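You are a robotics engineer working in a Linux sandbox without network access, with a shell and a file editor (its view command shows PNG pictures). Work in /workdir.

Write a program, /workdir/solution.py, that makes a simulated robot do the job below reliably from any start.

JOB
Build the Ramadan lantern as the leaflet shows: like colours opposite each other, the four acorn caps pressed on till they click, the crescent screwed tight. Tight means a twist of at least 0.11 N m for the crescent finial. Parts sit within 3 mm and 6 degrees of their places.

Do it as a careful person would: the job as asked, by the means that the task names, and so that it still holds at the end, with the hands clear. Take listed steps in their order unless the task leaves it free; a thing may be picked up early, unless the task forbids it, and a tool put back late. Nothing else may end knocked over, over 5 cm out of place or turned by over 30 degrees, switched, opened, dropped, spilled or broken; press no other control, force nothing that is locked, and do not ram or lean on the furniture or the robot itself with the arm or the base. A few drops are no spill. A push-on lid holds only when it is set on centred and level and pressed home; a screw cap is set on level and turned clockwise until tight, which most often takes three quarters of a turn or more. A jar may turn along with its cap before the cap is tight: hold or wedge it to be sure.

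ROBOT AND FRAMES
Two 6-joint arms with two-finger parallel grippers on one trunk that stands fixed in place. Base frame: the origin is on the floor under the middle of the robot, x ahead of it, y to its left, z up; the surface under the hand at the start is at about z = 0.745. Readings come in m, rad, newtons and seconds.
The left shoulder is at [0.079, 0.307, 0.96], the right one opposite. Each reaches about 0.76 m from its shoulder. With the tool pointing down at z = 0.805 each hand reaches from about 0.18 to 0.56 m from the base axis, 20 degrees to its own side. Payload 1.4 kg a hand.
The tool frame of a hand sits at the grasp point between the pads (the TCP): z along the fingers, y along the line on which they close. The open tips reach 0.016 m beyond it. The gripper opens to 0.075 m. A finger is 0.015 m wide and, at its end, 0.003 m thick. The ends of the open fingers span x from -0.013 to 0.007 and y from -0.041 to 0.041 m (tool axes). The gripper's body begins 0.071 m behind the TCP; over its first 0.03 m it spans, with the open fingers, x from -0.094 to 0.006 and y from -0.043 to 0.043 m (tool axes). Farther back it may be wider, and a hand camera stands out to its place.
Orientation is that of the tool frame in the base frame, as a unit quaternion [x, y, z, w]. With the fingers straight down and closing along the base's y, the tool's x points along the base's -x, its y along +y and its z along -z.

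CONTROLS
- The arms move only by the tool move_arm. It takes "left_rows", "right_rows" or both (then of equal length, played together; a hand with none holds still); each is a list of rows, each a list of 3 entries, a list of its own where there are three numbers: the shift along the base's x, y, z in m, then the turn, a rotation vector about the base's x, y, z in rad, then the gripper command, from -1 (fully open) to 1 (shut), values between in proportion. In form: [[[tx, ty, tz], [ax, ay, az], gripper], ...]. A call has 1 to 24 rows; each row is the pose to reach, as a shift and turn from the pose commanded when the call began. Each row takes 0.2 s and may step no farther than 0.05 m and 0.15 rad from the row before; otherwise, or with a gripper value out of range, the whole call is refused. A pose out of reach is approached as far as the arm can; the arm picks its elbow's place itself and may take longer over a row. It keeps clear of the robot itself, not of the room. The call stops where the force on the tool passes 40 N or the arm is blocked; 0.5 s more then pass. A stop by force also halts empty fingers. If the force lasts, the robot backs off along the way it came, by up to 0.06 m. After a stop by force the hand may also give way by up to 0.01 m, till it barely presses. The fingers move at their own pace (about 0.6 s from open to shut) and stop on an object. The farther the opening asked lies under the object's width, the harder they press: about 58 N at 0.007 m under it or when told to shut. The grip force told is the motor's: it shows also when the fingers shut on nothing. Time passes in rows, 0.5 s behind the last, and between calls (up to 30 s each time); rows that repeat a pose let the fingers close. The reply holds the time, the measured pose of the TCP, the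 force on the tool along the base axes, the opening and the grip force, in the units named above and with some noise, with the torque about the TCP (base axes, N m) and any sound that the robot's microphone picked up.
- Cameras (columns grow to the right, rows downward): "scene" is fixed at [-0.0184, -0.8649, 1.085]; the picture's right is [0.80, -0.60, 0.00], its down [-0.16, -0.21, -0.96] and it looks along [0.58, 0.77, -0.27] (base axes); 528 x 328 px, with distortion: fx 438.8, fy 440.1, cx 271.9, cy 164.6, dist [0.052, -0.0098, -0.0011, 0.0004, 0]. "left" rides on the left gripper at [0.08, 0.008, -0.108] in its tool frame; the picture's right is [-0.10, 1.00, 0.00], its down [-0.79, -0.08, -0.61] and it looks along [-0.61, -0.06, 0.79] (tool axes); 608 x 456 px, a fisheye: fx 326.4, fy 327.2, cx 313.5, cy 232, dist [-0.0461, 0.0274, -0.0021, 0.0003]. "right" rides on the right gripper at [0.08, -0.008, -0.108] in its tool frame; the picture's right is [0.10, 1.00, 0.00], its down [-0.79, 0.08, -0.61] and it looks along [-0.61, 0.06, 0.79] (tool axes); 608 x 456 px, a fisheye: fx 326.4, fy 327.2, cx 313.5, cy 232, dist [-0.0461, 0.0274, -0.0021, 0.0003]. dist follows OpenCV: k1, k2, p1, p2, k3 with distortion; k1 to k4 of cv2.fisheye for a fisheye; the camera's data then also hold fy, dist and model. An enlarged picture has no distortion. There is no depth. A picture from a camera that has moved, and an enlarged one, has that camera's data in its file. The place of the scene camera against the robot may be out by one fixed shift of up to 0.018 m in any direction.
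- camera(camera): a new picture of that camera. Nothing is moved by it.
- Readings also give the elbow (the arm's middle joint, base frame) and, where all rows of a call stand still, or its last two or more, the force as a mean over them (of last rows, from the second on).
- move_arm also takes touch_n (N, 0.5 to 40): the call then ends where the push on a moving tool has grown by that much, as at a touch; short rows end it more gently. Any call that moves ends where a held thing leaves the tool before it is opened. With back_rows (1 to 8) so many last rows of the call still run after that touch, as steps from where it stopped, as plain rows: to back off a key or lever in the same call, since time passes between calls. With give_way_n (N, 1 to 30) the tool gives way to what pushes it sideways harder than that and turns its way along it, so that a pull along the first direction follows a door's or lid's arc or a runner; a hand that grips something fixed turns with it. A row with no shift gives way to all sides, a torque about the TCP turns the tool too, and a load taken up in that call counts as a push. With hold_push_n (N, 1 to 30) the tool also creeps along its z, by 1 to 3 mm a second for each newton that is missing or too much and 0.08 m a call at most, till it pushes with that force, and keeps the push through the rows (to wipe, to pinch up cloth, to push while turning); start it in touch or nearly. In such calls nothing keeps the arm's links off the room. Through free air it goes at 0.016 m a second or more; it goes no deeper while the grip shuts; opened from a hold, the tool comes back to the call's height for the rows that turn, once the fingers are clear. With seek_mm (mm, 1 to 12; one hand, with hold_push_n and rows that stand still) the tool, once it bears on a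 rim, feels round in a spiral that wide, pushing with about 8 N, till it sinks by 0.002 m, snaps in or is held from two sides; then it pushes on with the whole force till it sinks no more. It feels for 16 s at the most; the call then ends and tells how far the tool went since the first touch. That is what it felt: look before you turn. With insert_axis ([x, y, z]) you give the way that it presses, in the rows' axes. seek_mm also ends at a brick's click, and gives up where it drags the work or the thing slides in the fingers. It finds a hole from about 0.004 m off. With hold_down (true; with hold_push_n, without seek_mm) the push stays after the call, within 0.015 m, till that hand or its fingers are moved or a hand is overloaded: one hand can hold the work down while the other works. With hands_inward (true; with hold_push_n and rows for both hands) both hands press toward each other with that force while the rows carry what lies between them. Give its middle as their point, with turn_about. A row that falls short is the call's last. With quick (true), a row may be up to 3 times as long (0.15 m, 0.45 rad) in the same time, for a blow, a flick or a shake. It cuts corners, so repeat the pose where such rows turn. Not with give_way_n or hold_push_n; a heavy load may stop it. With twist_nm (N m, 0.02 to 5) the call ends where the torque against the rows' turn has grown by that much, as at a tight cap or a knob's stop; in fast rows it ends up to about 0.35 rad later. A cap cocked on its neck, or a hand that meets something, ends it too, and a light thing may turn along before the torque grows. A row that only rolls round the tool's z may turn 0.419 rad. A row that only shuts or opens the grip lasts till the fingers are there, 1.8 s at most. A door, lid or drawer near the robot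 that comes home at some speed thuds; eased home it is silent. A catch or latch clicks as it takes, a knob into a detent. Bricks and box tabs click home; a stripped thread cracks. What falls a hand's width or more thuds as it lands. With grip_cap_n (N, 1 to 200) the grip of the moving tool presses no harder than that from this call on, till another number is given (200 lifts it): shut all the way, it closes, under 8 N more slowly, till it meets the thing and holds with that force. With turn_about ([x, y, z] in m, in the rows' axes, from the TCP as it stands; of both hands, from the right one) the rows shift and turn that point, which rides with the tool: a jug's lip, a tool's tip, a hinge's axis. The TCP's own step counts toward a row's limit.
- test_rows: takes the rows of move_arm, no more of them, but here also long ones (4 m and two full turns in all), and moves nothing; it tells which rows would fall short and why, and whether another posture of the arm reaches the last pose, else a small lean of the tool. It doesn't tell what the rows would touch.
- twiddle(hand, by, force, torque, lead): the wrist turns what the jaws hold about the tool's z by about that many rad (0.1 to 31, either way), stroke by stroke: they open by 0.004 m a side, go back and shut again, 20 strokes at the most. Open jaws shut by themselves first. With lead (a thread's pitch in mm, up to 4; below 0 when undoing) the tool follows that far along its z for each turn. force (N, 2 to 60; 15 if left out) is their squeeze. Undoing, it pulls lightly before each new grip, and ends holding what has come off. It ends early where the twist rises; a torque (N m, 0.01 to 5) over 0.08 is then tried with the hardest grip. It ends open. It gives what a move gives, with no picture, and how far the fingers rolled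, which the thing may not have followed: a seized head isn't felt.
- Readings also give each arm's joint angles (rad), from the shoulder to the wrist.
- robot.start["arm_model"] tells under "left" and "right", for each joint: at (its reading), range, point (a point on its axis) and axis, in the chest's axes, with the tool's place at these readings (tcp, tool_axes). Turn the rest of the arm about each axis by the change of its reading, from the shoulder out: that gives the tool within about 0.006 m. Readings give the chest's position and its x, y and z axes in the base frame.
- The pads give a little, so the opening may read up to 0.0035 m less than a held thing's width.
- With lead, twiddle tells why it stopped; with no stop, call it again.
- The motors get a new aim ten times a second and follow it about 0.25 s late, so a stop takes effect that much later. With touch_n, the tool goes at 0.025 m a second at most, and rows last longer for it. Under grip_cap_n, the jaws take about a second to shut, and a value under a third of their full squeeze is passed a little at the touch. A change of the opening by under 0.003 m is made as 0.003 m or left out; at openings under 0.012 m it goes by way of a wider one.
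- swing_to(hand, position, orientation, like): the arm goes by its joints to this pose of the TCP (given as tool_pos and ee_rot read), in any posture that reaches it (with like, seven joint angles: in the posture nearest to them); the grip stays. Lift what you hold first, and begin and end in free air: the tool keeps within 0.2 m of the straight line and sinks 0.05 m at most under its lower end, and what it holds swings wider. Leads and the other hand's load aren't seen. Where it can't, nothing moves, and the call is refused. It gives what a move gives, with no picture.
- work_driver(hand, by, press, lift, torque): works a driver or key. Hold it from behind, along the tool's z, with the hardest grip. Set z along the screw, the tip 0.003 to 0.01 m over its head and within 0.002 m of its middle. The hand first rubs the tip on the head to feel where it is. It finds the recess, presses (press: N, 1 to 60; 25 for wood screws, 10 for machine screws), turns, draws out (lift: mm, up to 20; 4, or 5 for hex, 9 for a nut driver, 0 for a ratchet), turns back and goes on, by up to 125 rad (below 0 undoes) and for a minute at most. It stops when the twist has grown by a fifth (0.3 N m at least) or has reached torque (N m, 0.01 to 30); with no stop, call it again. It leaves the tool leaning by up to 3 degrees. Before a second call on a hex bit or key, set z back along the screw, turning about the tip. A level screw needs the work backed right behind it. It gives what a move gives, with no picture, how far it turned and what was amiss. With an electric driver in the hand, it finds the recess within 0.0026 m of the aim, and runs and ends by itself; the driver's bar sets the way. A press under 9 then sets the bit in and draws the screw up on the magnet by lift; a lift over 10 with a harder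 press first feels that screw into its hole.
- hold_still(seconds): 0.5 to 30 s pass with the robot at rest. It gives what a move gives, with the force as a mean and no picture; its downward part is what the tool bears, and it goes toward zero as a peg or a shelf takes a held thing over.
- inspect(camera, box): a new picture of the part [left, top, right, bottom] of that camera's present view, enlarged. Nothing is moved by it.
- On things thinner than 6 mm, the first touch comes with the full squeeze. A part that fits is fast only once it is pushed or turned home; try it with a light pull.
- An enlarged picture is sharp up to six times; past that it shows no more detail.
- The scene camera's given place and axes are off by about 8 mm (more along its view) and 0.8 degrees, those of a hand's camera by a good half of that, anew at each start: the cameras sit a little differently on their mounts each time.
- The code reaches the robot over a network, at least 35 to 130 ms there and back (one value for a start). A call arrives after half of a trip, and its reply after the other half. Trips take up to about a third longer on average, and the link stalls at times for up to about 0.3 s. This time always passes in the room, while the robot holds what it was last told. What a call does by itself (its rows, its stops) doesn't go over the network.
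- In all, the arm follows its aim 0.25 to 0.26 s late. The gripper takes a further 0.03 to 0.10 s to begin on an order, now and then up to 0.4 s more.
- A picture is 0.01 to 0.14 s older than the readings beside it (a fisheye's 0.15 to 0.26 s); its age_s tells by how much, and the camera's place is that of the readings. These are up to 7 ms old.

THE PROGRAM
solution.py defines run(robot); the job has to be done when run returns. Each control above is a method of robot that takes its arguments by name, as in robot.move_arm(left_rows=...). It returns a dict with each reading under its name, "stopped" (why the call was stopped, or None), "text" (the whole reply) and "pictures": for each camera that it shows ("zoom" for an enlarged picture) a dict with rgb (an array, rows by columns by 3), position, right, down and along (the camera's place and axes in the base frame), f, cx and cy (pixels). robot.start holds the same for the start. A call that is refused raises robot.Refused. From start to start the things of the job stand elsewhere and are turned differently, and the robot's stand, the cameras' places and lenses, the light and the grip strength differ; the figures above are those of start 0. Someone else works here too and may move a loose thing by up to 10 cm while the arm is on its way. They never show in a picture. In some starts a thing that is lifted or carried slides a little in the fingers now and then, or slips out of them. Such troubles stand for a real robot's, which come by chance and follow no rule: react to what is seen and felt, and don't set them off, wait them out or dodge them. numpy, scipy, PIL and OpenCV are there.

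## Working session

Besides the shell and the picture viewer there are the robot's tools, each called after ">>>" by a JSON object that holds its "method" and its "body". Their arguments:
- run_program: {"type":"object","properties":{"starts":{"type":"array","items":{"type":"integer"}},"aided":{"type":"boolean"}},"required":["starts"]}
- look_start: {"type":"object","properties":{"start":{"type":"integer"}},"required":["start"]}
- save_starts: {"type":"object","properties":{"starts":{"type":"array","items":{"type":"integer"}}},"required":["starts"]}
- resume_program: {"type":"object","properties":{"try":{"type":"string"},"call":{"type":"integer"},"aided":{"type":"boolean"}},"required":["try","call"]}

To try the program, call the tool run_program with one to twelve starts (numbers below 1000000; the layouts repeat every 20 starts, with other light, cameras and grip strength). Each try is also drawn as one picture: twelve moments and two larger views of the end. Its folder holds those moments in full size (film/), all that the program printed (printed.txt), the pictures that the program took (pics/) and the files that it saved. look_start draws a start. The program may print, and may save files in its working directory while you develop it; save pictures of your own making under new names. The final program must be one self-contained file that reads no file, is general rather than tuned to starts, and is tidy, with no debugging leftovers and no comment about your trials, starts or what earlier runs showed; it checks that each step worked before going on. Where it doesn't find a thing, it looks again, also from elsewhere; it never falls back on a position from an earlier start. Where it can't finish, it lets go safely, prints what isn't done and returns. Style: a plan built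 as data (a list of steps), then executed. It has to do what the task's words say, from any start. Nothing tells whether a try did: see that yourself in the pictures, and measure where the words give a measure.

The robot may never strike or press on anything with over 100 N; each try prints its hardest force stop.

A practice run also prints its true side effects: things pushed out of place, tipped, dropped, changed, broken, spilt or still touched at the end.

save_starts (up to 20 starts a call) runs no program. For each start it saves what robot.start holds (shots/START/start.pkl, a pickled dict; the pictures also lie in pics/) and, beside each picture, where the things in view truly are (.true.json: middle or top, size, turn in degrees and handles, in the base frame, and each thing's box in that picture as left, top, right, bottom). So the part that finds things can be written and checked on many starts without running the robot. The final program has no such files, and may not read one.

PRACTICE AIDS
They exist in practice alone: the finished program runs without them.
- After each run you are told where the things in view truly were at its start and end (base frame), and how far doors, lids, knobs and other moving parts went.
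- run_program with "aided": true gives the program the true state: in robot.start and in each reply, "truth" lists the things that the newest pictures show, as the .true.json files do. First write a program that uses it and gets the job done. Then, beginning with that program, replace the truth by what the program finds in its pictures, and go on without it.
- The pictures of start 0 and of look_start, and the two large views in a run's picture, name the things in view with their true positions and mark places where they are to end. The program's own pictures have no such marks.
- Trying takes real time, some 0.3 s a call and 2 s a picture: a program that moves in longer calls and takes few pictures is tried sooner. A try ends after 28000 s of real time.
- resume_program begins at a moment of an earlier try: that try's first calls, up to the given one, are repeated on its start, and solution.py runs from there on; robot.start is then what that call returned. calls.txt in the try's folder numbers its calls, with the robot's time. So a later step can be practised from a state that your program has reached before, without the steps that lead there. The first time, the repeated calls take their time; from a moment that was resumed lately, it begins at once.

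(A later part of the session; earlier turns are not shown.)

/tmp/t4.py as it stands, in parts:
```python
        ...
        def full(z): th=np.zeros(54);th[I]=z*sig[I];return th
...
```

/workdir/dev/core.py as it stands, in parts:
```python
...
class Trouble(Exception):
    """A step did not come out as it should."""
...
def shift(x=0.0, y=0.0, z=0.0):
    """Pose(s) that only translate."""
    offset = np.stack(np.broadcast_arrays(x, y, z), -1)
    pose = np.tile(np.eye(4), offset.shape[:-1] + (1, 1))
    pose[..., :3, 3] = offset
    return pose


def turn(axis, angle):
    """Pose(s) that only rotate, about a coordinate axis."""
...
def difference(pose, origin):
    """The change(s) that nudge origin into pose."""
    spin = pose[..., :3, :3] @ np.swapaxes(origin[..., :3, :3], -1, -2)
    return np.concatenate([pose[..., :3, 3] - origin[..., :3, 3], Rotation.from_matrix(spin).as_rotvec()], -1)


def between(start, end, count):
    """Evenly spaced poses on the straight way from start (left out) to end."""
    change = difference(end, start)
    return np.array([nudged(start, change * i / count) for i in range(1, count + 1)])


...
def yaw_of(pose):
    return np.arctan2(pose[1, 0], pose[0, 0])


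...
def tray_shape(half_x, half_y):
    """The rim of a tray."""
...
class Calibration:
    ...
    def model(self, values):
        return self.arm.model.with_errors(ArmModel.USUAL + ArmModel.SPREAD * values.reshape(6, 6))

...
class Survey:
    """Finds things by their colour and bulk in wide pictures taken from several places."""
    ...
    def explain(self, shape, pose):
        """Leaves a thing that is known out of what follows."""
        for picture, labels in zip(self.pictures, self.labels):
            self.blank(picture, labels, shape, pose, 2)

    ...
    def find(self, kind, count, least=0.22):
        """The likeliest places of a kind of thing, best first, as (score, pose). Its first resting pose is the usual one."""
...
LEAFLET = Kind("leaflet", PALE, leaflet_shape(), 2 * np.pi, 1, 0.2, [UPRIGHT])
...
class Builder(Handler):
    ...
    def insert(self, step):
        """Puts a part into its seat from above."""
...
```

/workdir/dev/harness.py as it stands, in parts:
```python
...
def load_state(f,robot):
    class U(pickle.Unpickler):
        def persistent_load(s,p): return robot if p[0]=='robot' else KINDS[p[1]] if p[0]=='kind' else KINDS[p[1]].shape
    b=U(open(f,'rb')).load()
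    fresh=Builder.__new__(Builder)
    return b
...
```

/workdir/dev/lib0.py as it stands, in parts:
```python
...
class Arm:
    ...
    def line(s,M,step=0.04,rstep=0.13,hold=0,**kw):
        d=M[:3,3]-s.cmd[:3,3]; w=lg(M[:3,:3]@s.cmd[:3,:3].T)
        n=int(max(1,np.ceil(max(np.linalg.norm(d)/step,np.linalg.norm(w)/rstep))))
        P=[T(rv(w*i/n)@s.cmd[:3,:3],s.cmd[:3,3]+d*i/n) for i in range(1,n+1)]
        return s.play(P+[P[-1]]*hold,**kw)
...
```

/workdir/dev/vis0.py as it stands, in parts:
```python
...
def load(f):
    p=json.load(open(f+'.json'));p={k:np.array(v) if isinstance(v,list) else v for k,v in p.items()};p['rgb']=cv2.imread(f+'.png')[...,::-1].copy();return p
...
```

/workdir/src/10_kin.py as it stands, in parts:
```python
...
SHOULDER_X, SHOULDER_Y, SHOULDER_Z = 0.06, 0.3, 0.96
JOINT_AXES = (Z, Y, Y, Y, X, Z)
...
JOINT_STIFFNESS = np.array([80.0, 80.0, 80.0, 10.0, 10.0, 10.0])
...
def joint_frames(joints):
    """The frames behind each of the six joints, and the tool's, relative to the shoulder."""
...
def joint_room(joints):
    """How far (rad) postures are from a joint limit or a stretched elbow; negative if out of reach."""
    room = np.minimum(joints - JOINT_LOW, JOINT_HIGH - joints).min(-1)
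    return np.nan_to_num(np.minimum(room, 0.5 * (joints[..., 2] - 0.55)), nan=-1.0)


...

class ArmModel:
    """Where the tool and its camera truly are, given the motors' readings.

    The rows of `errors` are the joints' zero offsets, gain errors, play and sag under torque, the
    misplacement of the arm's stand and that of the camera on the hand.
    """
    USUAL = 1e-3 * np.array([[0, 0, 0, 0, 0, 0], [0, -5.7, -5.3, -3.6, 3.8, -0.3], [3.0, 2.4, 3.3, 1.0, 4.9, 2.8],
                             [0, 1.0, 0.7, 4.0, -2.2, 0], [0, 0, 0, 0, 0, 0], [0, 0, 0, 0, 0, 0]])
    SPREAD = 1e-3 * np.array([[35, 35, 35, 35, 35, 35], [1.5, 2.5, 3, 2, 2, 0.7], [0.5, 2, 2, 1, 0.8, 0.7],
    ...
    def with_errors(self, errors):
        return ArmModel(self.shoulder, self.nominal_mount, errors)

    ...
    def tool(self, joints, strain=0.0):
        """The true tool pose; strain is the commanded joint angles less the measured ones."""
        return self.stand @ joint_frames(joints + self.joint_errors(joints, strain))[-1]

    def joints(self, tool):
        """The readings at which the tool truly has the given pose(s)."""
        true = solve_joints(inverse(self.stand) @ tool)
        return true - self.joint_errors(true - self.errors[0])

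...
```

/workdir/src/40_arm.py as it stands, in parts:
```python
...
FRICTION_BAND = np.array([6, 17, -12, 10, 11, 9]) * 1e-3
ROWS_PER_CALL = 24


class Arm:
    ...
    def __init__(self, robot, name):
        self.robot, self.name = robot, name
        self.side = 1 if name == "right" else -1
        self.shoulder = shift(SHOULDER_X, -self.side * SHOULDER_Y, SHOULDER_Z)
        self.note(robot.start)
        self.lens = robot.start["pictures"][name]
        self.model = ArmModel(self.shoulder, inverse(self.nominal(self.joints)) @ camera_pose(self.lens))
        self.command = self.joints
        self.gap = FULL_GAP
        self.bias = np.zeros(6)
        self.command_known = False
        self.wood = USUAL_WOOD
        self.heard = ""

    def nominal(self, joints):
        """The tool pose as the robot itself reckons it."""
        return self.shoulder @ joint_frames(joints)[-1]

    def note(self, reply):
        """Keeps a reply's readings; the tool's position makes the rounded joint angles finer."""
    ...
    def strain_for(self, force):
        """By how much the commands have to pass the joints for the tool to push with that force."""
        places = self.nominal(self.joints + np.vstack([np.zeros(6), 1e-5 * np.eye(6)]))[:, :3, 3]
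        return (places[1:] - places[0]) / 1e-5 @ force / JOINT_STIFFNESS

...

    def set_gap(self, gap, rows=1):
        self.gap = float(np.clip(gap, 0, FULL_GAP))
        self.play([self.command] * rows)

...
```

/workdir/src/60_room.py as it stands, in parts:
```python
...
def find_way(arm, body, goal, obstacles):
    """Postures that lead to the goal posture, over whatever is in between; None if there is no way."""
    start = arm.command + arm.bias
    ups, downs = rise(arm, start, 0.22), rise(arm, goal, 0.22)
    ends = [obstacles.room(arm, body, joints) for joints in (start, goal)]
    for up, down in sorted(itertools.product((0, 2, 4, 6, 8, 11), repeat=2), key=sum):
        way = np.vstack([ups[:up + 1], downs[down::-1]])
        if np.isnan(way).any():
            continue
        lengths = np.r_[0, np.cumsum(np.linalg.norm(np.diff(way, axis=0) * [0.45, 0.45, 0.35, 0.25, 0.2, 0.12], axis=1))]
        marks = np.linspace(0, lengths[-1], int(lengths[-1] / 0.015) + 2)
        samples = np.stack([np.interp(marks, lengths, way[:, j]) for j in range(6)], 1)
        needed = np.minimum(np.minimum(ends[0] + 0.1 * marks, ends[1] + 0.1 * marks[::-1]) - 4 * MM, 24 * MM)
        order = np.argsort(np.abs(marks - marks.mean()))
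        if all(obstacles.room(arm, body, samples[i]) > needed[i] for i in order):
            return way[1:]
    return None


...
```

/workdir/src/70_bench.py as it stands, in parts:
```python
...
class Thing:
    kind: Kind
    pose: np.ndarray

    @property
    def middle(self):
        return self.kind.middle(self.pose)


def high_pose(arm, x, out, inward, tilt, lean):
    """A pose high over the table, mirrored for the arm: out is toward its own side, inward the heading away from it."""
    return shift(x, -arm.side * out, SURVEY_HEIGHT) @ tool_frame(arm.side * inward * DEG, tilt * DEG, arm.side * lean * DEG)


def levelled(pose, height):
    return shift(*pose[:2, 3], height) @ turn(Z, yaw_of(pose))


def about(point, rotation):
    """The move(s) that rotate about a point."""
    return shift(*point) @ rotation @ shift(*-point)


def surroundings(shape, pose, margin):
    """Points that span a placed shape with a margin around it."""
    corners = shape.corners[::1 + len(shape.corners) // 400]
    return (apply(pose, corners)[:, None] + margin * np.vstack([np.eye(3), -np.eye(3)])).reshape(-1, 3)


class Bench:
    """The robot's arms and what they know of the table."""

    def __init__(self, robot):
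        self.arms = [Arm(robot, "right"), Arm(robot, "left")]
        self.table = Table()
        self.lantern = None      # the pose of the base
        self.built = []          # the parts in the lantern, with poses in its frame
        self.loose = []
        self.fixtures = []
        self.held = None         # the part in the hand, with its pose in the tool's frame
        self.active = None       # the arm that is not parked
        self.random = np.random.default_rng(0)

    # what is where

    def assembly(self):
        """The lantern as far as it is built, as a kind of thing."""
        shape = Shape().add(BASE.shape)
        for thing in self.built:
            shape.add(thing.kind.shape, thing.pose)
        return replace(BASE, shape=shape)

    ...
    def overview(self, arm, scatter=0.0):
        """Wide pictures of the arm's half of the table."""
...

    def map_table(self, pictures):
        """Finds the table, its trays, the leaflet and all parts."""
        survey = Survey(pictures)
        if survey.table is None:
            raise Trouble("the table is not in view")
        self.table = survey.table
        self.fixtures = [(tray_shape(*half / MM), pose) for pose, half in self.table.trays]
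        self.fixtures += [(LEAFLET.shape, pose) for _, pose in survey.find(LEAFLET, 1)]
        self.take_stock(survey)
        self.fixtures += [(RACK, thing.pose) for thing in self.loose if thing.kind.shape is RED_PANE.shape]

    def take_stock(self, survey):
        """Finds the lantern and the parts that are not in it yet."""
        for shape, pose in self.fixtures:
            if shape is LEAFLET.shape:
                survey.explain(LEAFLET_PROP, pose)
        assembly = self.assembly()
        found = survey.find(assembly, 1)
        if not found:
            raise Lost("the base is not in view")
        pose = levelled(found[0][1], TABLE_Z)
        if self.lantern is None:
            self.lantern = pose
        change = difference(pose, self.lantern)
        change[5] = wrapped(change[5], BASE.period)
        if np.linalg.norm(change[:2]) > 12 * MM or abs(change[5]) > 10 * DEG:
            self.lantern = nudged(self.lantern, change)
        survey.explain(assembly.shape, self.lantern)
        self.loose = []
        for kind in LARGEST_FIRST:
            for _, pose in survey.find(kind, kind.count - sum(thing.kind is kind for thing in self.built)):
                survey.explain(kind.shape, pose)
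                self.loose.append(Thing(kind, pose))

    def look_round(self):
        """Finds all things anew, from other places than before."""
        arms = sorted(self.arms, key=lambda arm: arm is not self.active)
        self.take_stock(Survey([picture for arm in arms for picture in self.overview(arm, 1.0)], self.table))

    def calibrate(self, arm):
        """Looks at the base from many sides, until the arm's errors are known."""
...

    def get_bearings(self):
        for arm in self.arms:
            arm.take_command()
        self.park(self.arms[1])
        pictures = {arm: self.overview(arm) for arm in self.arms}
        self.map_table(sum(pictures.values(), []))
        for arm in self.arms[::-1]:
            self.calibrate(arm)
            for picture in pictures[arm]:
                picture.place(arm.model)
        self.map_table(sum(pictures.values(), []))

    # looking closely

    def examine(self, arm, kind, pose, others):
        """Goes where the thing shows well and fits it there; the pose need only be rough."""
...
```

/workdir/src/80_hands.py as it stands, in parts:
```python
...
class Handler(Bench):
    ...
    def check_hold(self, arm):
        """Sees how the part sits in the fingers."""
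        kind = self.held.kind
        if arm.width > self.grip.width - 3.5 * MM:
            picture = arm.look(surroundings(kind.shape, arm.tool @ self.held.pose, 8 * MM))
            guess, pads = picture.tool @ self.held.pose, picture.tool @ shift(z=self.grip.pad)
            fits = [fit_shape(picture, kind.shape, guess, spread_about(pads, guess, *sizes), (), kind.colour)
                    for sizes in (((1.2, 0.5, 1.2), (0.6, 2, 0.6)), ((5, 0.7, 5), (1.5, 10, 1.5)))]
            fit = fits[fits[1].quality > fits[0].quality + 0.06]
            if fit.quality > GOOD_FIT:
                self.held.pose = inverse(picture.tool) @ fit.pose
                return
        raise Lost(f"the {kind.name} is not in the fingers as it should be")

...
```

>>> {"method": "run_program", "body": {"starts": [0,3,11,14]}}

```text
start 0: the program ran to its end; ended at 209 s after 72 calls; force stops 0; side effects: none; picture: runs/018_start0/film.png
truly, at the start (base frame, m): brass lantern base middle [0.446, -0.078, 0.805], turned -113.0 degrees; grooved pillar middle [0.349, 0.107, 0.797], turned -90.0 degrees; grooved pillar middle [0.413, 0.107, 0.797], turned -90.0 degrees; grooved pillar middle [0.477, 0.107, 0.797], turned -90.0 degrees; grooved pillar middle [0.541, 0.107, 0.797], turned -90.0 degrees; red glass pane middle [0.385, 0.307, 0.794], turned -90.0 degrees; green glass pane middle [0.385, 0.202, 0.794], turned -90.0 degrees; green glass pane middle [0.505, 0.307, 0.794], turned -90.0 degrees; red glass pane middle [0.505, 0.202, 0.794], turned -90.0 degrees; candle holder middle [0.436, -0.394, 0.759], turned 167.0 degrees; battery candle middle [0.374, -0.35, 0.781], turned 69.0 degrees; lantern top plate middle [0.487, -0.303, 0.758], turned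 -90.0 degrees; lantern dome middle [0.541, -0.486, 0.786], turned -128.0 degrees; acorn cap middle [0.313, -0.367, 0.757], turned 33.0 degrees; acorn cap middle [0.354, -0.397, 0.757], turned 136.0 degrees; acorn cap middle [0.611, -0.35, 0.752], turned 13.0 degrees
truly, at the end (base frame, m): brass lantern base middle [0.446, -0.078, 0.805], turned -113.0 degrees; grooved pillar middle [0.349, 0.107, 0.797], turned -90.0 degrees; grooved pillar middle [0.413, 0.107, 0.797], turned -90.0 degrees; grooved pillar middle [0.477, 0.107, 0.797], turned -90.0 degrees; grooved pillar middle [0.541, 0.107, 0.797], turned -90.0 degrees; red glass pane middle [0.385, 0.307, 0.794], turned -90.0 degrees; green glass pane middle [0.385, 0.202, 0.794], turned -90.0 degrees; green glass pane middle [0.505, 0.307, 0.794], turned -90.0 degrees; red glass pane middle [0.505, 0.202, 0.794], turned -90.0 degrees; candle holder middle [0.436, -0.394, 0.759], turned 167.0 degrees; battery candle middle [0.374, -0.35, 0.781], turned 69.0 degrees; lantern top plate middle [0.487, -0.303, 0.758], turned -90.0 degrees; lantern dome middle [0.541, -0.486, 0.786], turned -128.0 degrees; acorn cap middle [0.313, -0.367, 0.757], turned 33.0 degrees; acorn cap middle [0.354, -0.397, 0.757], turned 136.0 degrees; acorn cap middle [0.611, -0.35, 0.752], turned 13.0 degrees

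start 3: the program ran to its end; ended at 206 s after 72 calls; force stops 0; side effects: none; picture: runs/018_start3/film.png
truly, at the start (base frame, m): brass lantern base middle [0.403, -0.068, 0.805], turned -97.0 degrees; grooved pillar middle [0.297, 0.123, 0.797], turned -92.0 degrees; grooved pillar middle [0.361, 0.121, 0.797], turned -92.0 degrees; grooved pillar middle [0.425, 0.119, 0.797], turned -92.0 degrees; grooved pillar middle [0.489, 0.117, 0.797], turned -92.0 degrees; red glass pane middle [0.339, 0.322, 0.794], turned -92.0 degrees; green glass pane middle [0.336, 0.217, 0.794], turned -92.0 degrees; green glass pane middle [0.459, 0.318, 0.794], turned -92.0 degrees; red glass pane middle [0.456, 0.213, 0.794], turned -92.0 degrees; candle holder middle [0.347, -0.261, 0.759], turned 45.0 degrees; battery candle middle [0.397, -0.401, 0.781], turned -75.0 degrees; lantern top plate middle [0.445, -0.293, 0.758], turned -90.0 degrees; lantern dome middle [0.467, -0.46, 0.786], turned 28.0 degrees; acorn cap middle [0.295, -0.381, 0.757], turned 44.0 degrees; acorn cap middle [0.565, -0.405, 0.752], turned -8.0 degrees; acorn cap middle [0.308, -0.316, 0.757], turned -94.0 degrees
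truly, at the end (base frame, m): brass lantern base middle [0.403, -0.068, 0.805], turned -97.0 degrees; grooved pillar middle [0.297, 0.123, 0.797], turned -92.0 degrees; grooved pillar middle [0.361, 0.121, 0.797], turned -92.0 degrees; grooved pillar middle [0.425, 0.119, 0.797], turned -92.0 degrees; grooved pillar middle [0.489, 0.117, 0.797], turned -92.0 degrees; red glass pane middle [0.339, 0.322, 0.794], turned -92.0 degrees; green glass pane middle [0.336, 0.217, 0.794], turned -92.0 degrees; green glass pane middle [0.459, 0.318, 0.794], turned -92.0 degrees; red glass pane middle [0.456, 0.213, 0.794], turned -92.0 degrees; candle holder middle [0.347, -0.261, 0.759], turned 45.0 degrees; battery candle middle [0.397, -0.401, 0.781], turned -75.0 degrees; lantern top plate middle [0.445, -0.293, 0.758], turned -90.0 degrees; lantern dome middle [0.467, -0.46, 0.786], turned 28.0 degrees; acorn cap middle [0.295, -0.381, 0.757], turned 44.0 degrees; acorn cap middle [0.565, -0.405, 0.752], turned -8.0 degrees; acorn cap middle [0.308, -0.316, 0.757], turned -94.0 degrees

start 11: the program ran to its end; ended at 206 s after 72 calls; force stops 0; side effects: none; picture: runs/018_start11/film.png
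truly, at the start (base frame, m): brass lantern base middle [0.503, 0.124, 0.805], turned -68.0 degrees; grooved pillar middle [0.4, 0.305, 0.797], turned -88.0 degrees; grooved pillar middle [0.464, 0.307, 0.797], turned -88.0 degrees; grooved pillar middle [0.528, 0.308, 0.797], turned -88.0 degrees; grooved pillar middle [0.592, 0.31, 0.797], turned -88.0 degrees; red glass pane middle [0.43, 0.506, 0.794], turned -88.0 degrees; green glass pane middle [0.433, 0.401, 0.794], turned -88.0 degrees; green glass pane middle [0.55, 0.509, 0.794], turned -88.0 degrees; red glass pane middle [0.553, 0.404, 0.794], turned -88.0 degrees; candle holder middle [0.397, -0.045, 0.759], turned 26.0 degrees; battery candle middle [0.46, -0.101, 0.781], turned 15.0 degrees; lantern top plate middle [0.559, -0.075, 0.758], turned -4.0 degrees; lantern dome middle [0.603, -0.251, 0.786], turned 30.0 degrees; acorn cap middle [0.445, -0.303, 0.757], turned 20.0 degrees; acorn cap middle [0.489, -0.24, 0.757], turned 117.0 degrees; acorn cap middle [0.398, -0.18, 0.757], turned -11.0 degrees
truly, at the end (base frame, m): brass lantern base middle [0.503, 0.124, 0.805], turned -68.0 degrees; grooved pillar middle [0.4, 0.305, 0.797], turned -88.0 degrees; grooved pillar middle [0.464, 0.307, 0.797], turned -88.0 degrees; grooved pillar middle [0.528, 0.308, 0.797], turned -88.0 degrees; grooved pillar middle [0.592, 0.31, 0.797], turned -88.0 degrees; red glass pane middle [0.43, 0.506, 0.794], turned -88.0 degrees; green glass pane middle [0.433, 0.401, 0.794], turned -88.0 degrees; green glass pane middle [0.55, 0.509, 0.794], turned -88.0 degrees; red glass pane middle [0.553, 0.404, 0.794], turned -88.0 degrees; candle holder middle [0.397, -0.045, 0.759], turned 26.0 degrees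; battery candle middle [0.46, -0.101, 0.781], turned 15.0 degrees; lantern top plate middle [0.559, -0.075, 0.758], turned -4.0 degrees; lantern dome middle [0.603, -0.251, 0.786], turned 30.0 degrees; acorn cap middle [0.445, -0.303, 0.757], turned 20.0 degrees; acorn cap middle [0.489, -0.24, 0.757], turned 117.0 degrees; acorn cap middle [0.398, -0.18, 0.757], turned -11.0 degrees

start 14: the program ran to its end; ended at 209 s after 72 calls; force stops 0; side effects: none; picture: runs/018_start14/film.png
truly, at the start (base frame, m): brass lantern base middle [0.424, 0.096, 0.805], turned -91.0 degrees; grooved pillar middle [0.299, 0.257, 0.797], turned -90.0 degrees; grooved pillar middle [0.363, 0.257, 0.797], turned -90.0 degrees; grooved pillar middle [0.427, 0.257, 0.797], turned -90.0 degrees; grooved pillar middle [0.491, 0.257, 0.797], turned -90.0 degrees; red glass pane middle [0.335, 0.457, 0.794], turned -90.0 degrees; green glass pane middle [0.335, 0.352, 0.794], turned -90.0 degrees; green glass pane middle [0.455, 0.457, 0.794], turned -90.0 degrees; red glass pane middle [0.455, 0.352, 0.794], turned -90.0 degrees; candle holder middle [0.342, -0.119, 0.759], turned 35.0 degrees; battery candle middle [0.337, -0.184, 0.781], turned -53.0 degrees; lantern top plate middle [0.45, -0.114, 0.758], turned 178.0 degrees; lantern dome middle [0.46, -0.248, 0.786], turned -88.0 degrees; acorn cap middle [0.399, -0.234, 0.757], turned 44.0 degrees; acorn cap middle [0.414, -0.309, 0.757], turned -107.0 degrees; acorn cap middle [0.561, -0.329, 0.752], turned 1.0 degrees
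truly, at the end (base frame, m): brass lantern base middle [0.424, 0.096, 0.805], turned -91.0 degrees; grooved pillar middle [0.299, 0.257, 0.797], turned -90.0 degrees; grooved pillar middle [0.363, 0.257, 0.797], turned -90.0 degrees; grooved pillar middle [0.427, 0.257, 0.797], turned -90.0 degrees; grooved pillar middle [0.491, 0.257, 0.797], turned -90.0 degrees; red glass pane middle [0.335, 0.457, 0.794], turned -90.0 degrees; green glass pane middle [0.335, 0.352, 0.794], turned -90.0 degrees; green glass pane middle [0.455, 0.457, 0.794], turned -90.0 degrees; red glass pane middle [0.455, 0.352, 0.794], turned -90.0 degrees; candle holder middle [0.342, -0.119, 0.759], turned 35.0 degrees; battery candle middle [0.337, -0.184, 0.781], turned -53.0 degrees; lantern top plate middle [0.45, -0.114, 0.758], turned 178.0 degrees; lantern dome middle [0.46, -0.248, 0.786], turned -88.0 degrees; acorn cap middle [0.399, -0.234, 0.757], turned 44.0 degrees; acorn cap middle [0.414, -0.309, 0.757], turned -107.0 degrees; acorn cap middle [0.561, -0.329, 0.752], turned 1.0 degrees
```

```bash
cd /workdir; cat > /tmp/a3.py <<'E'
import pickle,numpy as np,glob,sys
np.set_printoptions(precision=1,suppress=True,linewidth=190)
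D={f.split('/')[-2]:pickle.load(open(f,'rb')) for f in sorted(glob.glob(f'/workdir/runs/{sys.argv[1]}_*/out.pkl'))}
al=sum(D.values(),[])
for v in sorted({o[0] for o in al}):
    E=np.array([o[4] for o in al if o[0]==v])*1e3;X=np.array([o[5] for o in al if o[0]==v])*1e3
    print(v,'mean',E.mean(0),'sd',E.std(0),'xyz mean',np.round(X[:,:3].mean(0),2).tolist(),'sd',np.round(X[:,:3].std(0),2).tolist())
for k,d in D.items():
    for arm in('right','left'):
        E=np.array([o[4] for o in d if o[0] in sys.argv[2] and o[1]==arm])*1e3;print(k,arm,E.mean(0),E.std(0))
E
python3 /tmp/a3.py 018 BDF
```

```text
A mean [ 0.6 -0.2  0.5 -0.8  0.1  0.2] sd [1.7 2.  3.  2.8 2.  2.4] xyz mean [0.05, 0.4, -0.04] sd [0.73, 0.88, 0.82]
B mean [ 0.2  0.2  3.  -2.2 -0.6  0.4] sd [1.2 2.  3.6 2.5 1.9 2. ] xyz mean [-0.35, 0.29, -0.87] sd [0.68, 0.8, 0.92]
C mean [ 0.3  0.5  3.  -2.1 -0.2 -0.5] sd [1.8 2.1 2.3 2.4 1.8 2.2] xyz mean [-0.36, 0.24, -0.93] sd [0.51, 1.21, 0.82]
D mean [ 0.1  0.2  4.2 -2.2 -0.1 -0.1] sd [1.6 2.2 3.2 2.7 1.5 1.6] xyz mean [-0.66, 0.08, -1.19] sd [0.67, 1.12, 0.56]
E mean [-0.   1.1  4.  -2.2 -0.3 -0. ] sd [1.6 2.1 3.5 2.9 1.6 2.2] xyz mean [-0.65, 0.0, -1.46] sd [0.58, 1.18, 0.77]
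F mean [ 0.3  1.1  3.6 -1.5  0.1 -0.3] sd [1.8 2.7 3.2 3.  1.8 1.6] xyz mean [-0.79, 0.26, -1.38] sd [0.83, 1.0, 0.69]
G mean [ 0.2  2.7  3.6 -2.  -0.2 -0.6] sd [2.  2.4 3.4 2.7 1.7 1.7] xyz mean [-0.65, 0.18, -1.97] sd [0.73, 1.24, 0.82]
018_start0 right [-0.   2.4  3.1 -2.4 -0.9 -0.7] [1.9 2.4 2.9 2.7 1.9 1.7]
018_start0 left [ 1.2  1.3  3.3 -2.1  0.1  0.8] [1.6 1.7 1.9 2.  1.7 1.9]
018_start11 right [ 0.   0.1  4.  -1.8  0.1  0.1] [0.9 1.9 2.7 3.1 1.3 1.6]
018_start11 left [ 0.   1.3  2.7 -2.7 -0.1 -0.2] [1.6 2.1 2.1 2.  1.4 1.4]
018_start14 right [ 0.2  0.6  2.  -1.7 -0.4  0.1] [1.2 2.2 3.7 2.1 1.8 1.7]
018_start14 left [ 0.5  0.1  2.9 -1.3  0.6  0.5] [1.  1.4 2.8 2.9 1.7 1.8]
018_start3 right [-0.9 -0.7  7.  -3.9 -0.3 -0.4] [1.9 2.5 4.2 2.7 2.1 1.9]
018_start3 left [ 0.4 -0.8  3.7 -0.1 -0.8 -0.2] [1.  2.4 3.3 3.  1.3 1.6]
```

```bash
cd /workdir; export OMP_NUM_THREADS=1; grep stock runs/017_start*/log.txt | cut -c1-520; cat /tmp/b3.py; cat > /tmp/a4.py <<'E'
import sys; sys.path.insert(0,'/workdir/dev')
from harness import *
for r in sys.argv[1:]:
    b=load_state(f'/workdir/runs/{r}/state01.pkl',None)
    print(b.table.near,b.table.right,b.table.left,[(p[:2,3],np.degrees(yaw_of(p)).round(),h) for p,h in b.table.trays])
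    print([(p[:2,3],np.degrees(yaw_of(p)).round()) for s,p in b.fixtures if s is LEAFLET.shape],[a.wood for a in b.arms],[a.model.stand[:3,3] for a in b.arms])
E
python3 /tmp/a4.py 017_start0 017_start11
```

```text
runs/017_start0/log.txt:  35.0  stock [ 0.44  -0.086] [('plate', 484, -316), ('dome', 533, -511), ('pane', 513, 225), ('pane', 517, 307), ('pane', 391, 205), ('pillar', 425, 101), ('pillar', 359, 101), ('pillar', 357, 117), ('holder', 437, -407), ('candle', 667, -227), ('cap', 363, -311), ('cap', 611, -371), ('cap', 709, -143), ('cap', 697, -151)]
runs/017_start0/log.txt: 122.1  stock [ 0.44  -0.086] [('plate', 464, -310), ('dome', 509, -501), ('pane', 525, 189), ('pane', 755, 455), ('pane', 399, 199), ('pane', 527, 295), ('pillar', 485, 97), ('pillar', 549, 91), ('pillar', 421, 101), ('pillar', 357, 105), ('holder', 409, -399), ('candle', 349, -353), ('crescent', 347, -297), ('cap', 585, -369), ('cap', 287, -365), ('cap', 327, -397), ('cap', 537, -375)]
runs/017_start11/log.txt:  34.6  stock [0.481 0.121] [('plate', 550, -86), ('dome', 621, -245), ('pane', 437, 491), ('pane', 423, 453), ('pane', 559, 491), ('pane', 433, 389), ('pillar', 391, 297), ('pillar', 459, 295), ('holder', 381, -53), ('candle', 793, -429), ('crescent', 538, -97), ('cap', 489, -119)]
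runs/017_start11/log.txt: 119.2  stock [0.481 0.121] [('plate', 554, -70), ('dome', 619, -243), ('pane', 387, 483), ('pane', 513, 407), ('pane', 391, 393), ('pane', 507, 513), ('pillar', 557, 315), ('pillar', 491, 307), ('pillar', 429, 301), ('pillar', 365, 295), ('holder', 393, -53), ('candle', 459, -107), ('crescent', 511, -212), ('cap', 405, -191), ('cap', 435, -191), ('cap', 463, -311), ('cap', 501, -241)]
import sys; sys.path.insert(0,'/workdir/dev')
from dv import *
S=pickle.load(open('/tmp/surveys.pkl','rb'));ims=[];res={}
for s,(base,P) in S.items():
    for p in P: p.gripper=gripper_shape(.012,False)
    t=time.time();sv=Survey(P);T=true_things(s);im=bright(ortho(P,cell=.002,box=(.15,.8,-.7,.7)))
    tb=sv.table;line=f'{s} table {tb.near:.3f} {tb.right:.3f} {tb.left:.3f} {[np.round(h*2,3).tolist() for _,h in tb.trays]}\n  ';res[s]=[]
    px=lambda q:np.c_[(.7-q[:,1])/.002,(.8-q[:,0])/.002]
    for M,h in tb.trays: cv2.polylines(im,[px(apply(M,np.c_[rectangle(-h[0],h[0],-h[1],h[1]),np.zeros(4)])).round().astype(np.int32)],True,(255,0,255))
    for k in LARGEST_FIRST:
        F=sv.find(k,k.rests[:1],k.count+1,0.05);line+=' '+k.name[:7]+':'
        for i,(sc,M) in enumerate(F):
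            if i<k.count:
                sv.explain(LEAFLET_PROP if k is LEAFLET else k.shape,M);res[s].append((k.name,M));c=k.middle(M);d=min(np.linalg.norm(c[:2]-np.array(t['centre'][:2])) for t in T)
                line+=f'{sc:.2f}({d*1e3:.0f}) '
                for q in px(apply(M,k.shape.creases[::3,:3])): im[int(q[1])%325,int(q[0])%700]=(0,255,255)
            else: line+=f'[{sc:.2f}]'
    print(line,round(time.time()-t,1));ims.append(im)
sheet(ims,2);pickle.dump(res,open('/tmp/found.pkl','wb'))
0.201 -0.645 0.474 [(array([ 0.412, -0.38 ]), np.float64(86.0), array([0.159, 0.149])), (array([0.462, 0.209]), np.float64(86.0), array([0.158, 0.149]))]
[(array([ 0.633, -0.027]), np.float64(-8.0))] [array([4.401, 0.352, 0.438], dtype=float32), array([4.501, 0.343, 0.408], dtype=float32)] [array([ 0.049, -0.281,  0.957]), array([0.09 , 0.321, 0.96 ])]
0.237 -0.447 0.675 [(array([0.451, 0.418]), np.float64(6.0), array([0.148, 0.16 ])), (array([ 0.506, -0.164]), np.float64(5.0), array([0.15 , 0.158]))]
[(array([0.663, 0.183]), np.float64(0.0))] [array([4.484, 0.391, 0.406], dtype=float32), array([4.35 , 0.39 , 0.412], dtype=float32)] [array([ 0.088, -0.341,  0.957]), array([0.028, 0.261, 0.959])]
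```

```bash
cd /workdir
python3 - <<'E'
import re
def sub(f,a,b,n=1):
    s=open(f).read(); assert a in s,(f,a); open(f,'w').write(s.replace(a,b,n))
sub('src/10_kin.py','''class ArmModel:''','''def strain_for(joints, force, point):
    """How far the commands have to pass the joints for a point of the tool to push with that force."""
    *frames, tool = joint_frames(joints)
    place = (tool @ shift(*point))[..., :3, 3]
    levers = [np.cross(frame[..., :3, axis], place - frame[..., :3, 3]) for frame, axis in zip(frames, JOINT_AXES)]
    return np.stack([(lever * force).sum(-1) for lever in levers], -1) / JOINT_STIFFNESS


class ArmModel:''')
s=open('src/40_arm.py').read()
a=s.index('    @property\n    def aim');b=s.index('    def set_gap')
s=s[:a]+'''    @property
    def aim(self):
        """The pose at which the tool is meant to be."""
        return self.model.tool(self.goal)

    def take_command(self):
        """Makes the robot's commanded pose a known one, at the arm's present posture. Needs free air."""
        pose = self.nominal(self.joints)
        try:
            reply = self.robot.swing_to(hand=self.name, position=pose[:3, 3].tolist(),
                                        orientation=Rotation.from_matrix(pose[:3, :3]).as_quat().tolist())
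        except self.robot.Refused:
            return
        self.goal = self.command = self.joints
        self.command_known = not reply["stopped"]
        self.note(reply)

    def play(self, commands, **options):
        """Sends joint commands, one a row. Returns why the robot stopped, or None."""
        grip = float(np.clip(1 - 2 * self.gap / FULL_GAP, -1, 1))
        for first in range(0, len(commands), ROWS_PER_CALL):
            batch = np.array(commands[first:first + ROWS_PER_CALL])
            changes = difference(self.nominal(batch), self.nominal(self.command))
            rows = [[change[:3].tolist(), change[3:].tolist(), grip] for change in changes]
            self.note(self.robot.move_arm(**{f"{self.name}_rows": rows}, **options))
            self.heard += self.reply["text"]
            short = "out of reach" in self.reply["text"]
            stop = self.reply["stopped"] or ("it fell short" if short and np.abs(batch[-1] - self.joints).max() > 0.04 else None)
            self.command_known &= not (stop or short)
            self.command = batch[-1]
            if stop:
                self.goal = self.command = self.joints
                return stop
        return None

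    def follow(self, postures, push=NO_PUSH, swing=0.0):
        """Goes through the postures, a row each, bearing the load and pushing with a force."""
        lead = strain_for(postures, self.weight * UP, self.weight_at) + strain_for(postures, push, np.zeros(3))
        self.goal = postures[-1]
        stop = self.play(postures + lead + swing - self.lag)
        if stop:
            raise Trouble(f"the {self.name} arm was stopped: {stop}")

    def travel(self, postures, speed=1.0):
        """A brisk move through free air, in rows as long as is allowed, easing in and out."""
        corners = np.vstack([self.goal, postures])
        fine = np.vstack([corners[:1]] + [np.linspace(a, b, 13)[1:] for a, b in zip(corners, corners[1:])])
        poses = self.nominal(fine)
        steps = difference(poses[1:], poses[:-1])
        effort = np.maximum(np.linalg.norm(steps[:, :3], axis=1) / 0.044, np.linalg.norm(steps[:, 3:], axis=1) / 0.13)
        done = np.r_[0, np.cumsum(effort / speed + 1e-9)]
        shares = np.r_[0.5, np.ones(max(0, int(np.ceil(done[-1] - 1.2)))), 0.5, 0.2]
        marks = np.cumsum(shares) / shares.sum() * done[-1]
        self.follow(np.stack([np.interp(marks, done, fine[:, j]) for j in range(6)], 1))

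    def shake_through(self, poses, rest=0, push=None):
        """Follows the poses, a row each, and stays on the last for some rows more. The push changes gradually.

        The commands swing to and fro across the joints' friction, so that no joint sticks short of its goal.
        """
        postures = self.model.joints(np.concatenate([poses, np.repeat(poses[-1:], rest + 1, 0)]))
        if joint_room(postures).min() < -0.01:
            raise Trouble(f"a pose is out of the {self.name} arm's reach")
        swing = np.r_[np.full(len(poses), 1.25), np.linspace(1.3, 0.6, rest), 0]
        swing *= (-1) ** np.arange(len(swing))[::-1]
        before, self.push = self.push, self.push if push is None else push
        ramp = (np.arange(1, len(swing) + 1) / max(1, np.linalg.norm(self.push - before) / 1.5)).clip(max=1)
        self.follow(postures, before + np.outer(ramp, self.push - before), np.outer(swing, FRICTION_BAND))

    def glide(self, goal, step=5 * MM, rest=7, push=NO_PUSH):
        """An exact move on a straight line."""
        change = difference(goal, self.aim)
        count = max(np.linalg.norm(change[:3]) / step, np.linalg.norm(change[3:]) / min(0.08, 8 * step),
                    np.linalg.norm(push - self.push) / 1.5 - rest)
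        self.shake_through(between(self.aim, goal, int(count) + 1), rest, push)

    def settle(self, goal, within=1.0 * MM, step=8 * MM):
        """Brings the tool to a pose in free air, and learns how far the joints rest from their commands."""
        for _ in range(4):
            self.glide(goal, step, rest=8)
            late = self.joints - self.goal
            self.lag = self.lag + 0.15 * late + 0.6 * (late - late.clip(-0.006, 0.006))
            if np.linalg.norm(difference(self.tool, goal)[:3] * [1, 1, 0.5]) < within:
                return

    def relax(self):
        """Takes all push off the tool, where it stands."""
        self.goal, self.push = self.joints, NO_PUSH
        self.play(np.linspace(self.command, self.joints, int(np.abs(self.joints - self.command).max() / 0.03) + 2)[1:])

'''+s[b:]
s=s.replace('''        self.command = self.joints
        self.gap = FULL_GAP
        self.bias = np.zeros(6)
        self.command_known = False
''','''        self.goal = self.command = self.joints
        self.command_known = False
        self.gap = FULL_GAP
        self.lag = USUAL_LAG
        self.push = NO_PUSH
        self.weight, self.weight_at = 0.0, np.zeros(3)
''').replace('''ROWS_PER_CALL = 24
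''','''USUAL_LAG = np.array([0, 0.3, 3, -2, 0, 0]) * 1e-3
ROWS_PER_CALL = 24
UP, NO_PUSH = np.array([0.0, 0.0, 1.0]), np.zeros(3)
''')
open('src/40_arm.py','w').write(s)
sub('src/60_room.py','start = arm.command + arm.bias','start = arm.goal')
# bench
sub('src/70_bench.py','''    def map_table(self, pictures):
        """Finds the table, its trays, the leaflet and all parts."""
        survey = Survey(pictures)
        if survey.table is None:
            raise Trouble("the table is not in view")
        self.table = survey.table
        self.fixtures = [(tray_shape(*half / MM), pose) for pose, half in self.table.trays]
        self.fixtures += [(LEAFLET.shape, pose) for _, pose in survey.find(LEAFLET, 1)]
        self.take_stock(survey)
        self.fixtures += [(RACK, thing.pose) for thing in self.loose if thing.kind.shape is RED_PANE.shape]

    def take_stock(self, survey):
        """Finds the lantern and the parts that are not in it yet."""
''','''    def map_table(self, pictures):
        """Finds the table, its trays, the leaflet and the base."""
        survey = Survey(pictures)
        if survey.table is None:
            raise Trouble("the table is not in view")
        self.table = survey.table
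        self.fixtures = [(tray_shape(*half / MM), pose) for pose, half in self.table.trays]
        self.fixtures += [(LEAFLET.shape, pose) for _, pose in survey.find(LEAFLET, 1)]
        self.find_lantern(survey)
        return survey

    def find_lantern(self, survey):
''')
sub('src/70_bench.py','''        survey.explain(assembly.shape, self.lantern)
        self.loose = []
''','''        survey.explain(assembly.shape, self.lantern)

    def take_stock(self, survey):
        """Finds the parts that are not in the lantern yet."""
        self.loose = []
''')
sub('src/70_bench.py','''        self.take_stock(Survey([picture for arm in arms for picture in self.overview(arm, 1.0)], self.table))
''','''        survey = Survey([picture for arm in arms for picture in self.overview(arm, 1.0)], self.table)
        self.find_lantern(survey)
        self.take_stock(survey)
''')
sub('src/70_bench.py','''    def get_bearings(self):
''','''    def square_up(self):
        """Moves the frame of the map, which the first sight of the base has set, to lie square to the shoulders."""
        right, left = (arm.model.stand[:2, 3] for arm in self.arms)
        move = shift(SHOULDER_X) @ turn(Z, np.arctan2(*(left - right))) @ shift(*-(left + right) / 2)
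        self.lantern = move @ self.lantern
        for arm in self.arms:
            errors = arm.model.errors.copy()
            errors[4] = difference(move @ arm.model.stand, arm.shoulder)
            arm.model = arm.model.with_errors(errors)

    def get_bearings(self):
''')
sub('src/70_bench.py','''            self.calibrate(arm)
            for picture in pictures[arm]:
                picture.place(arm.model)
        self.map_table(sum(pictures.values(), []))
''','''            self.calibrate(arm)
        self.square_up()
        for arm in self.arms:
            for picture in pictures[arm]:
                picture.place(arm.model)
        self.take_stock(self.map_table(sum(pictures.values(), [])))
        self.fixtures += [(RACK, thing.pose) for thing in self.loose if thing.kind.shape is RED_PANE.shape]
''')
sub('src/80_hands.py','fit = fits[fits[1].quality > fits[0].quality + 0.06]','fit = fits[1] if fits[1].quality > fits[0].quality + 0.06 else fits[0]')
E
```

```text
(no output)
```

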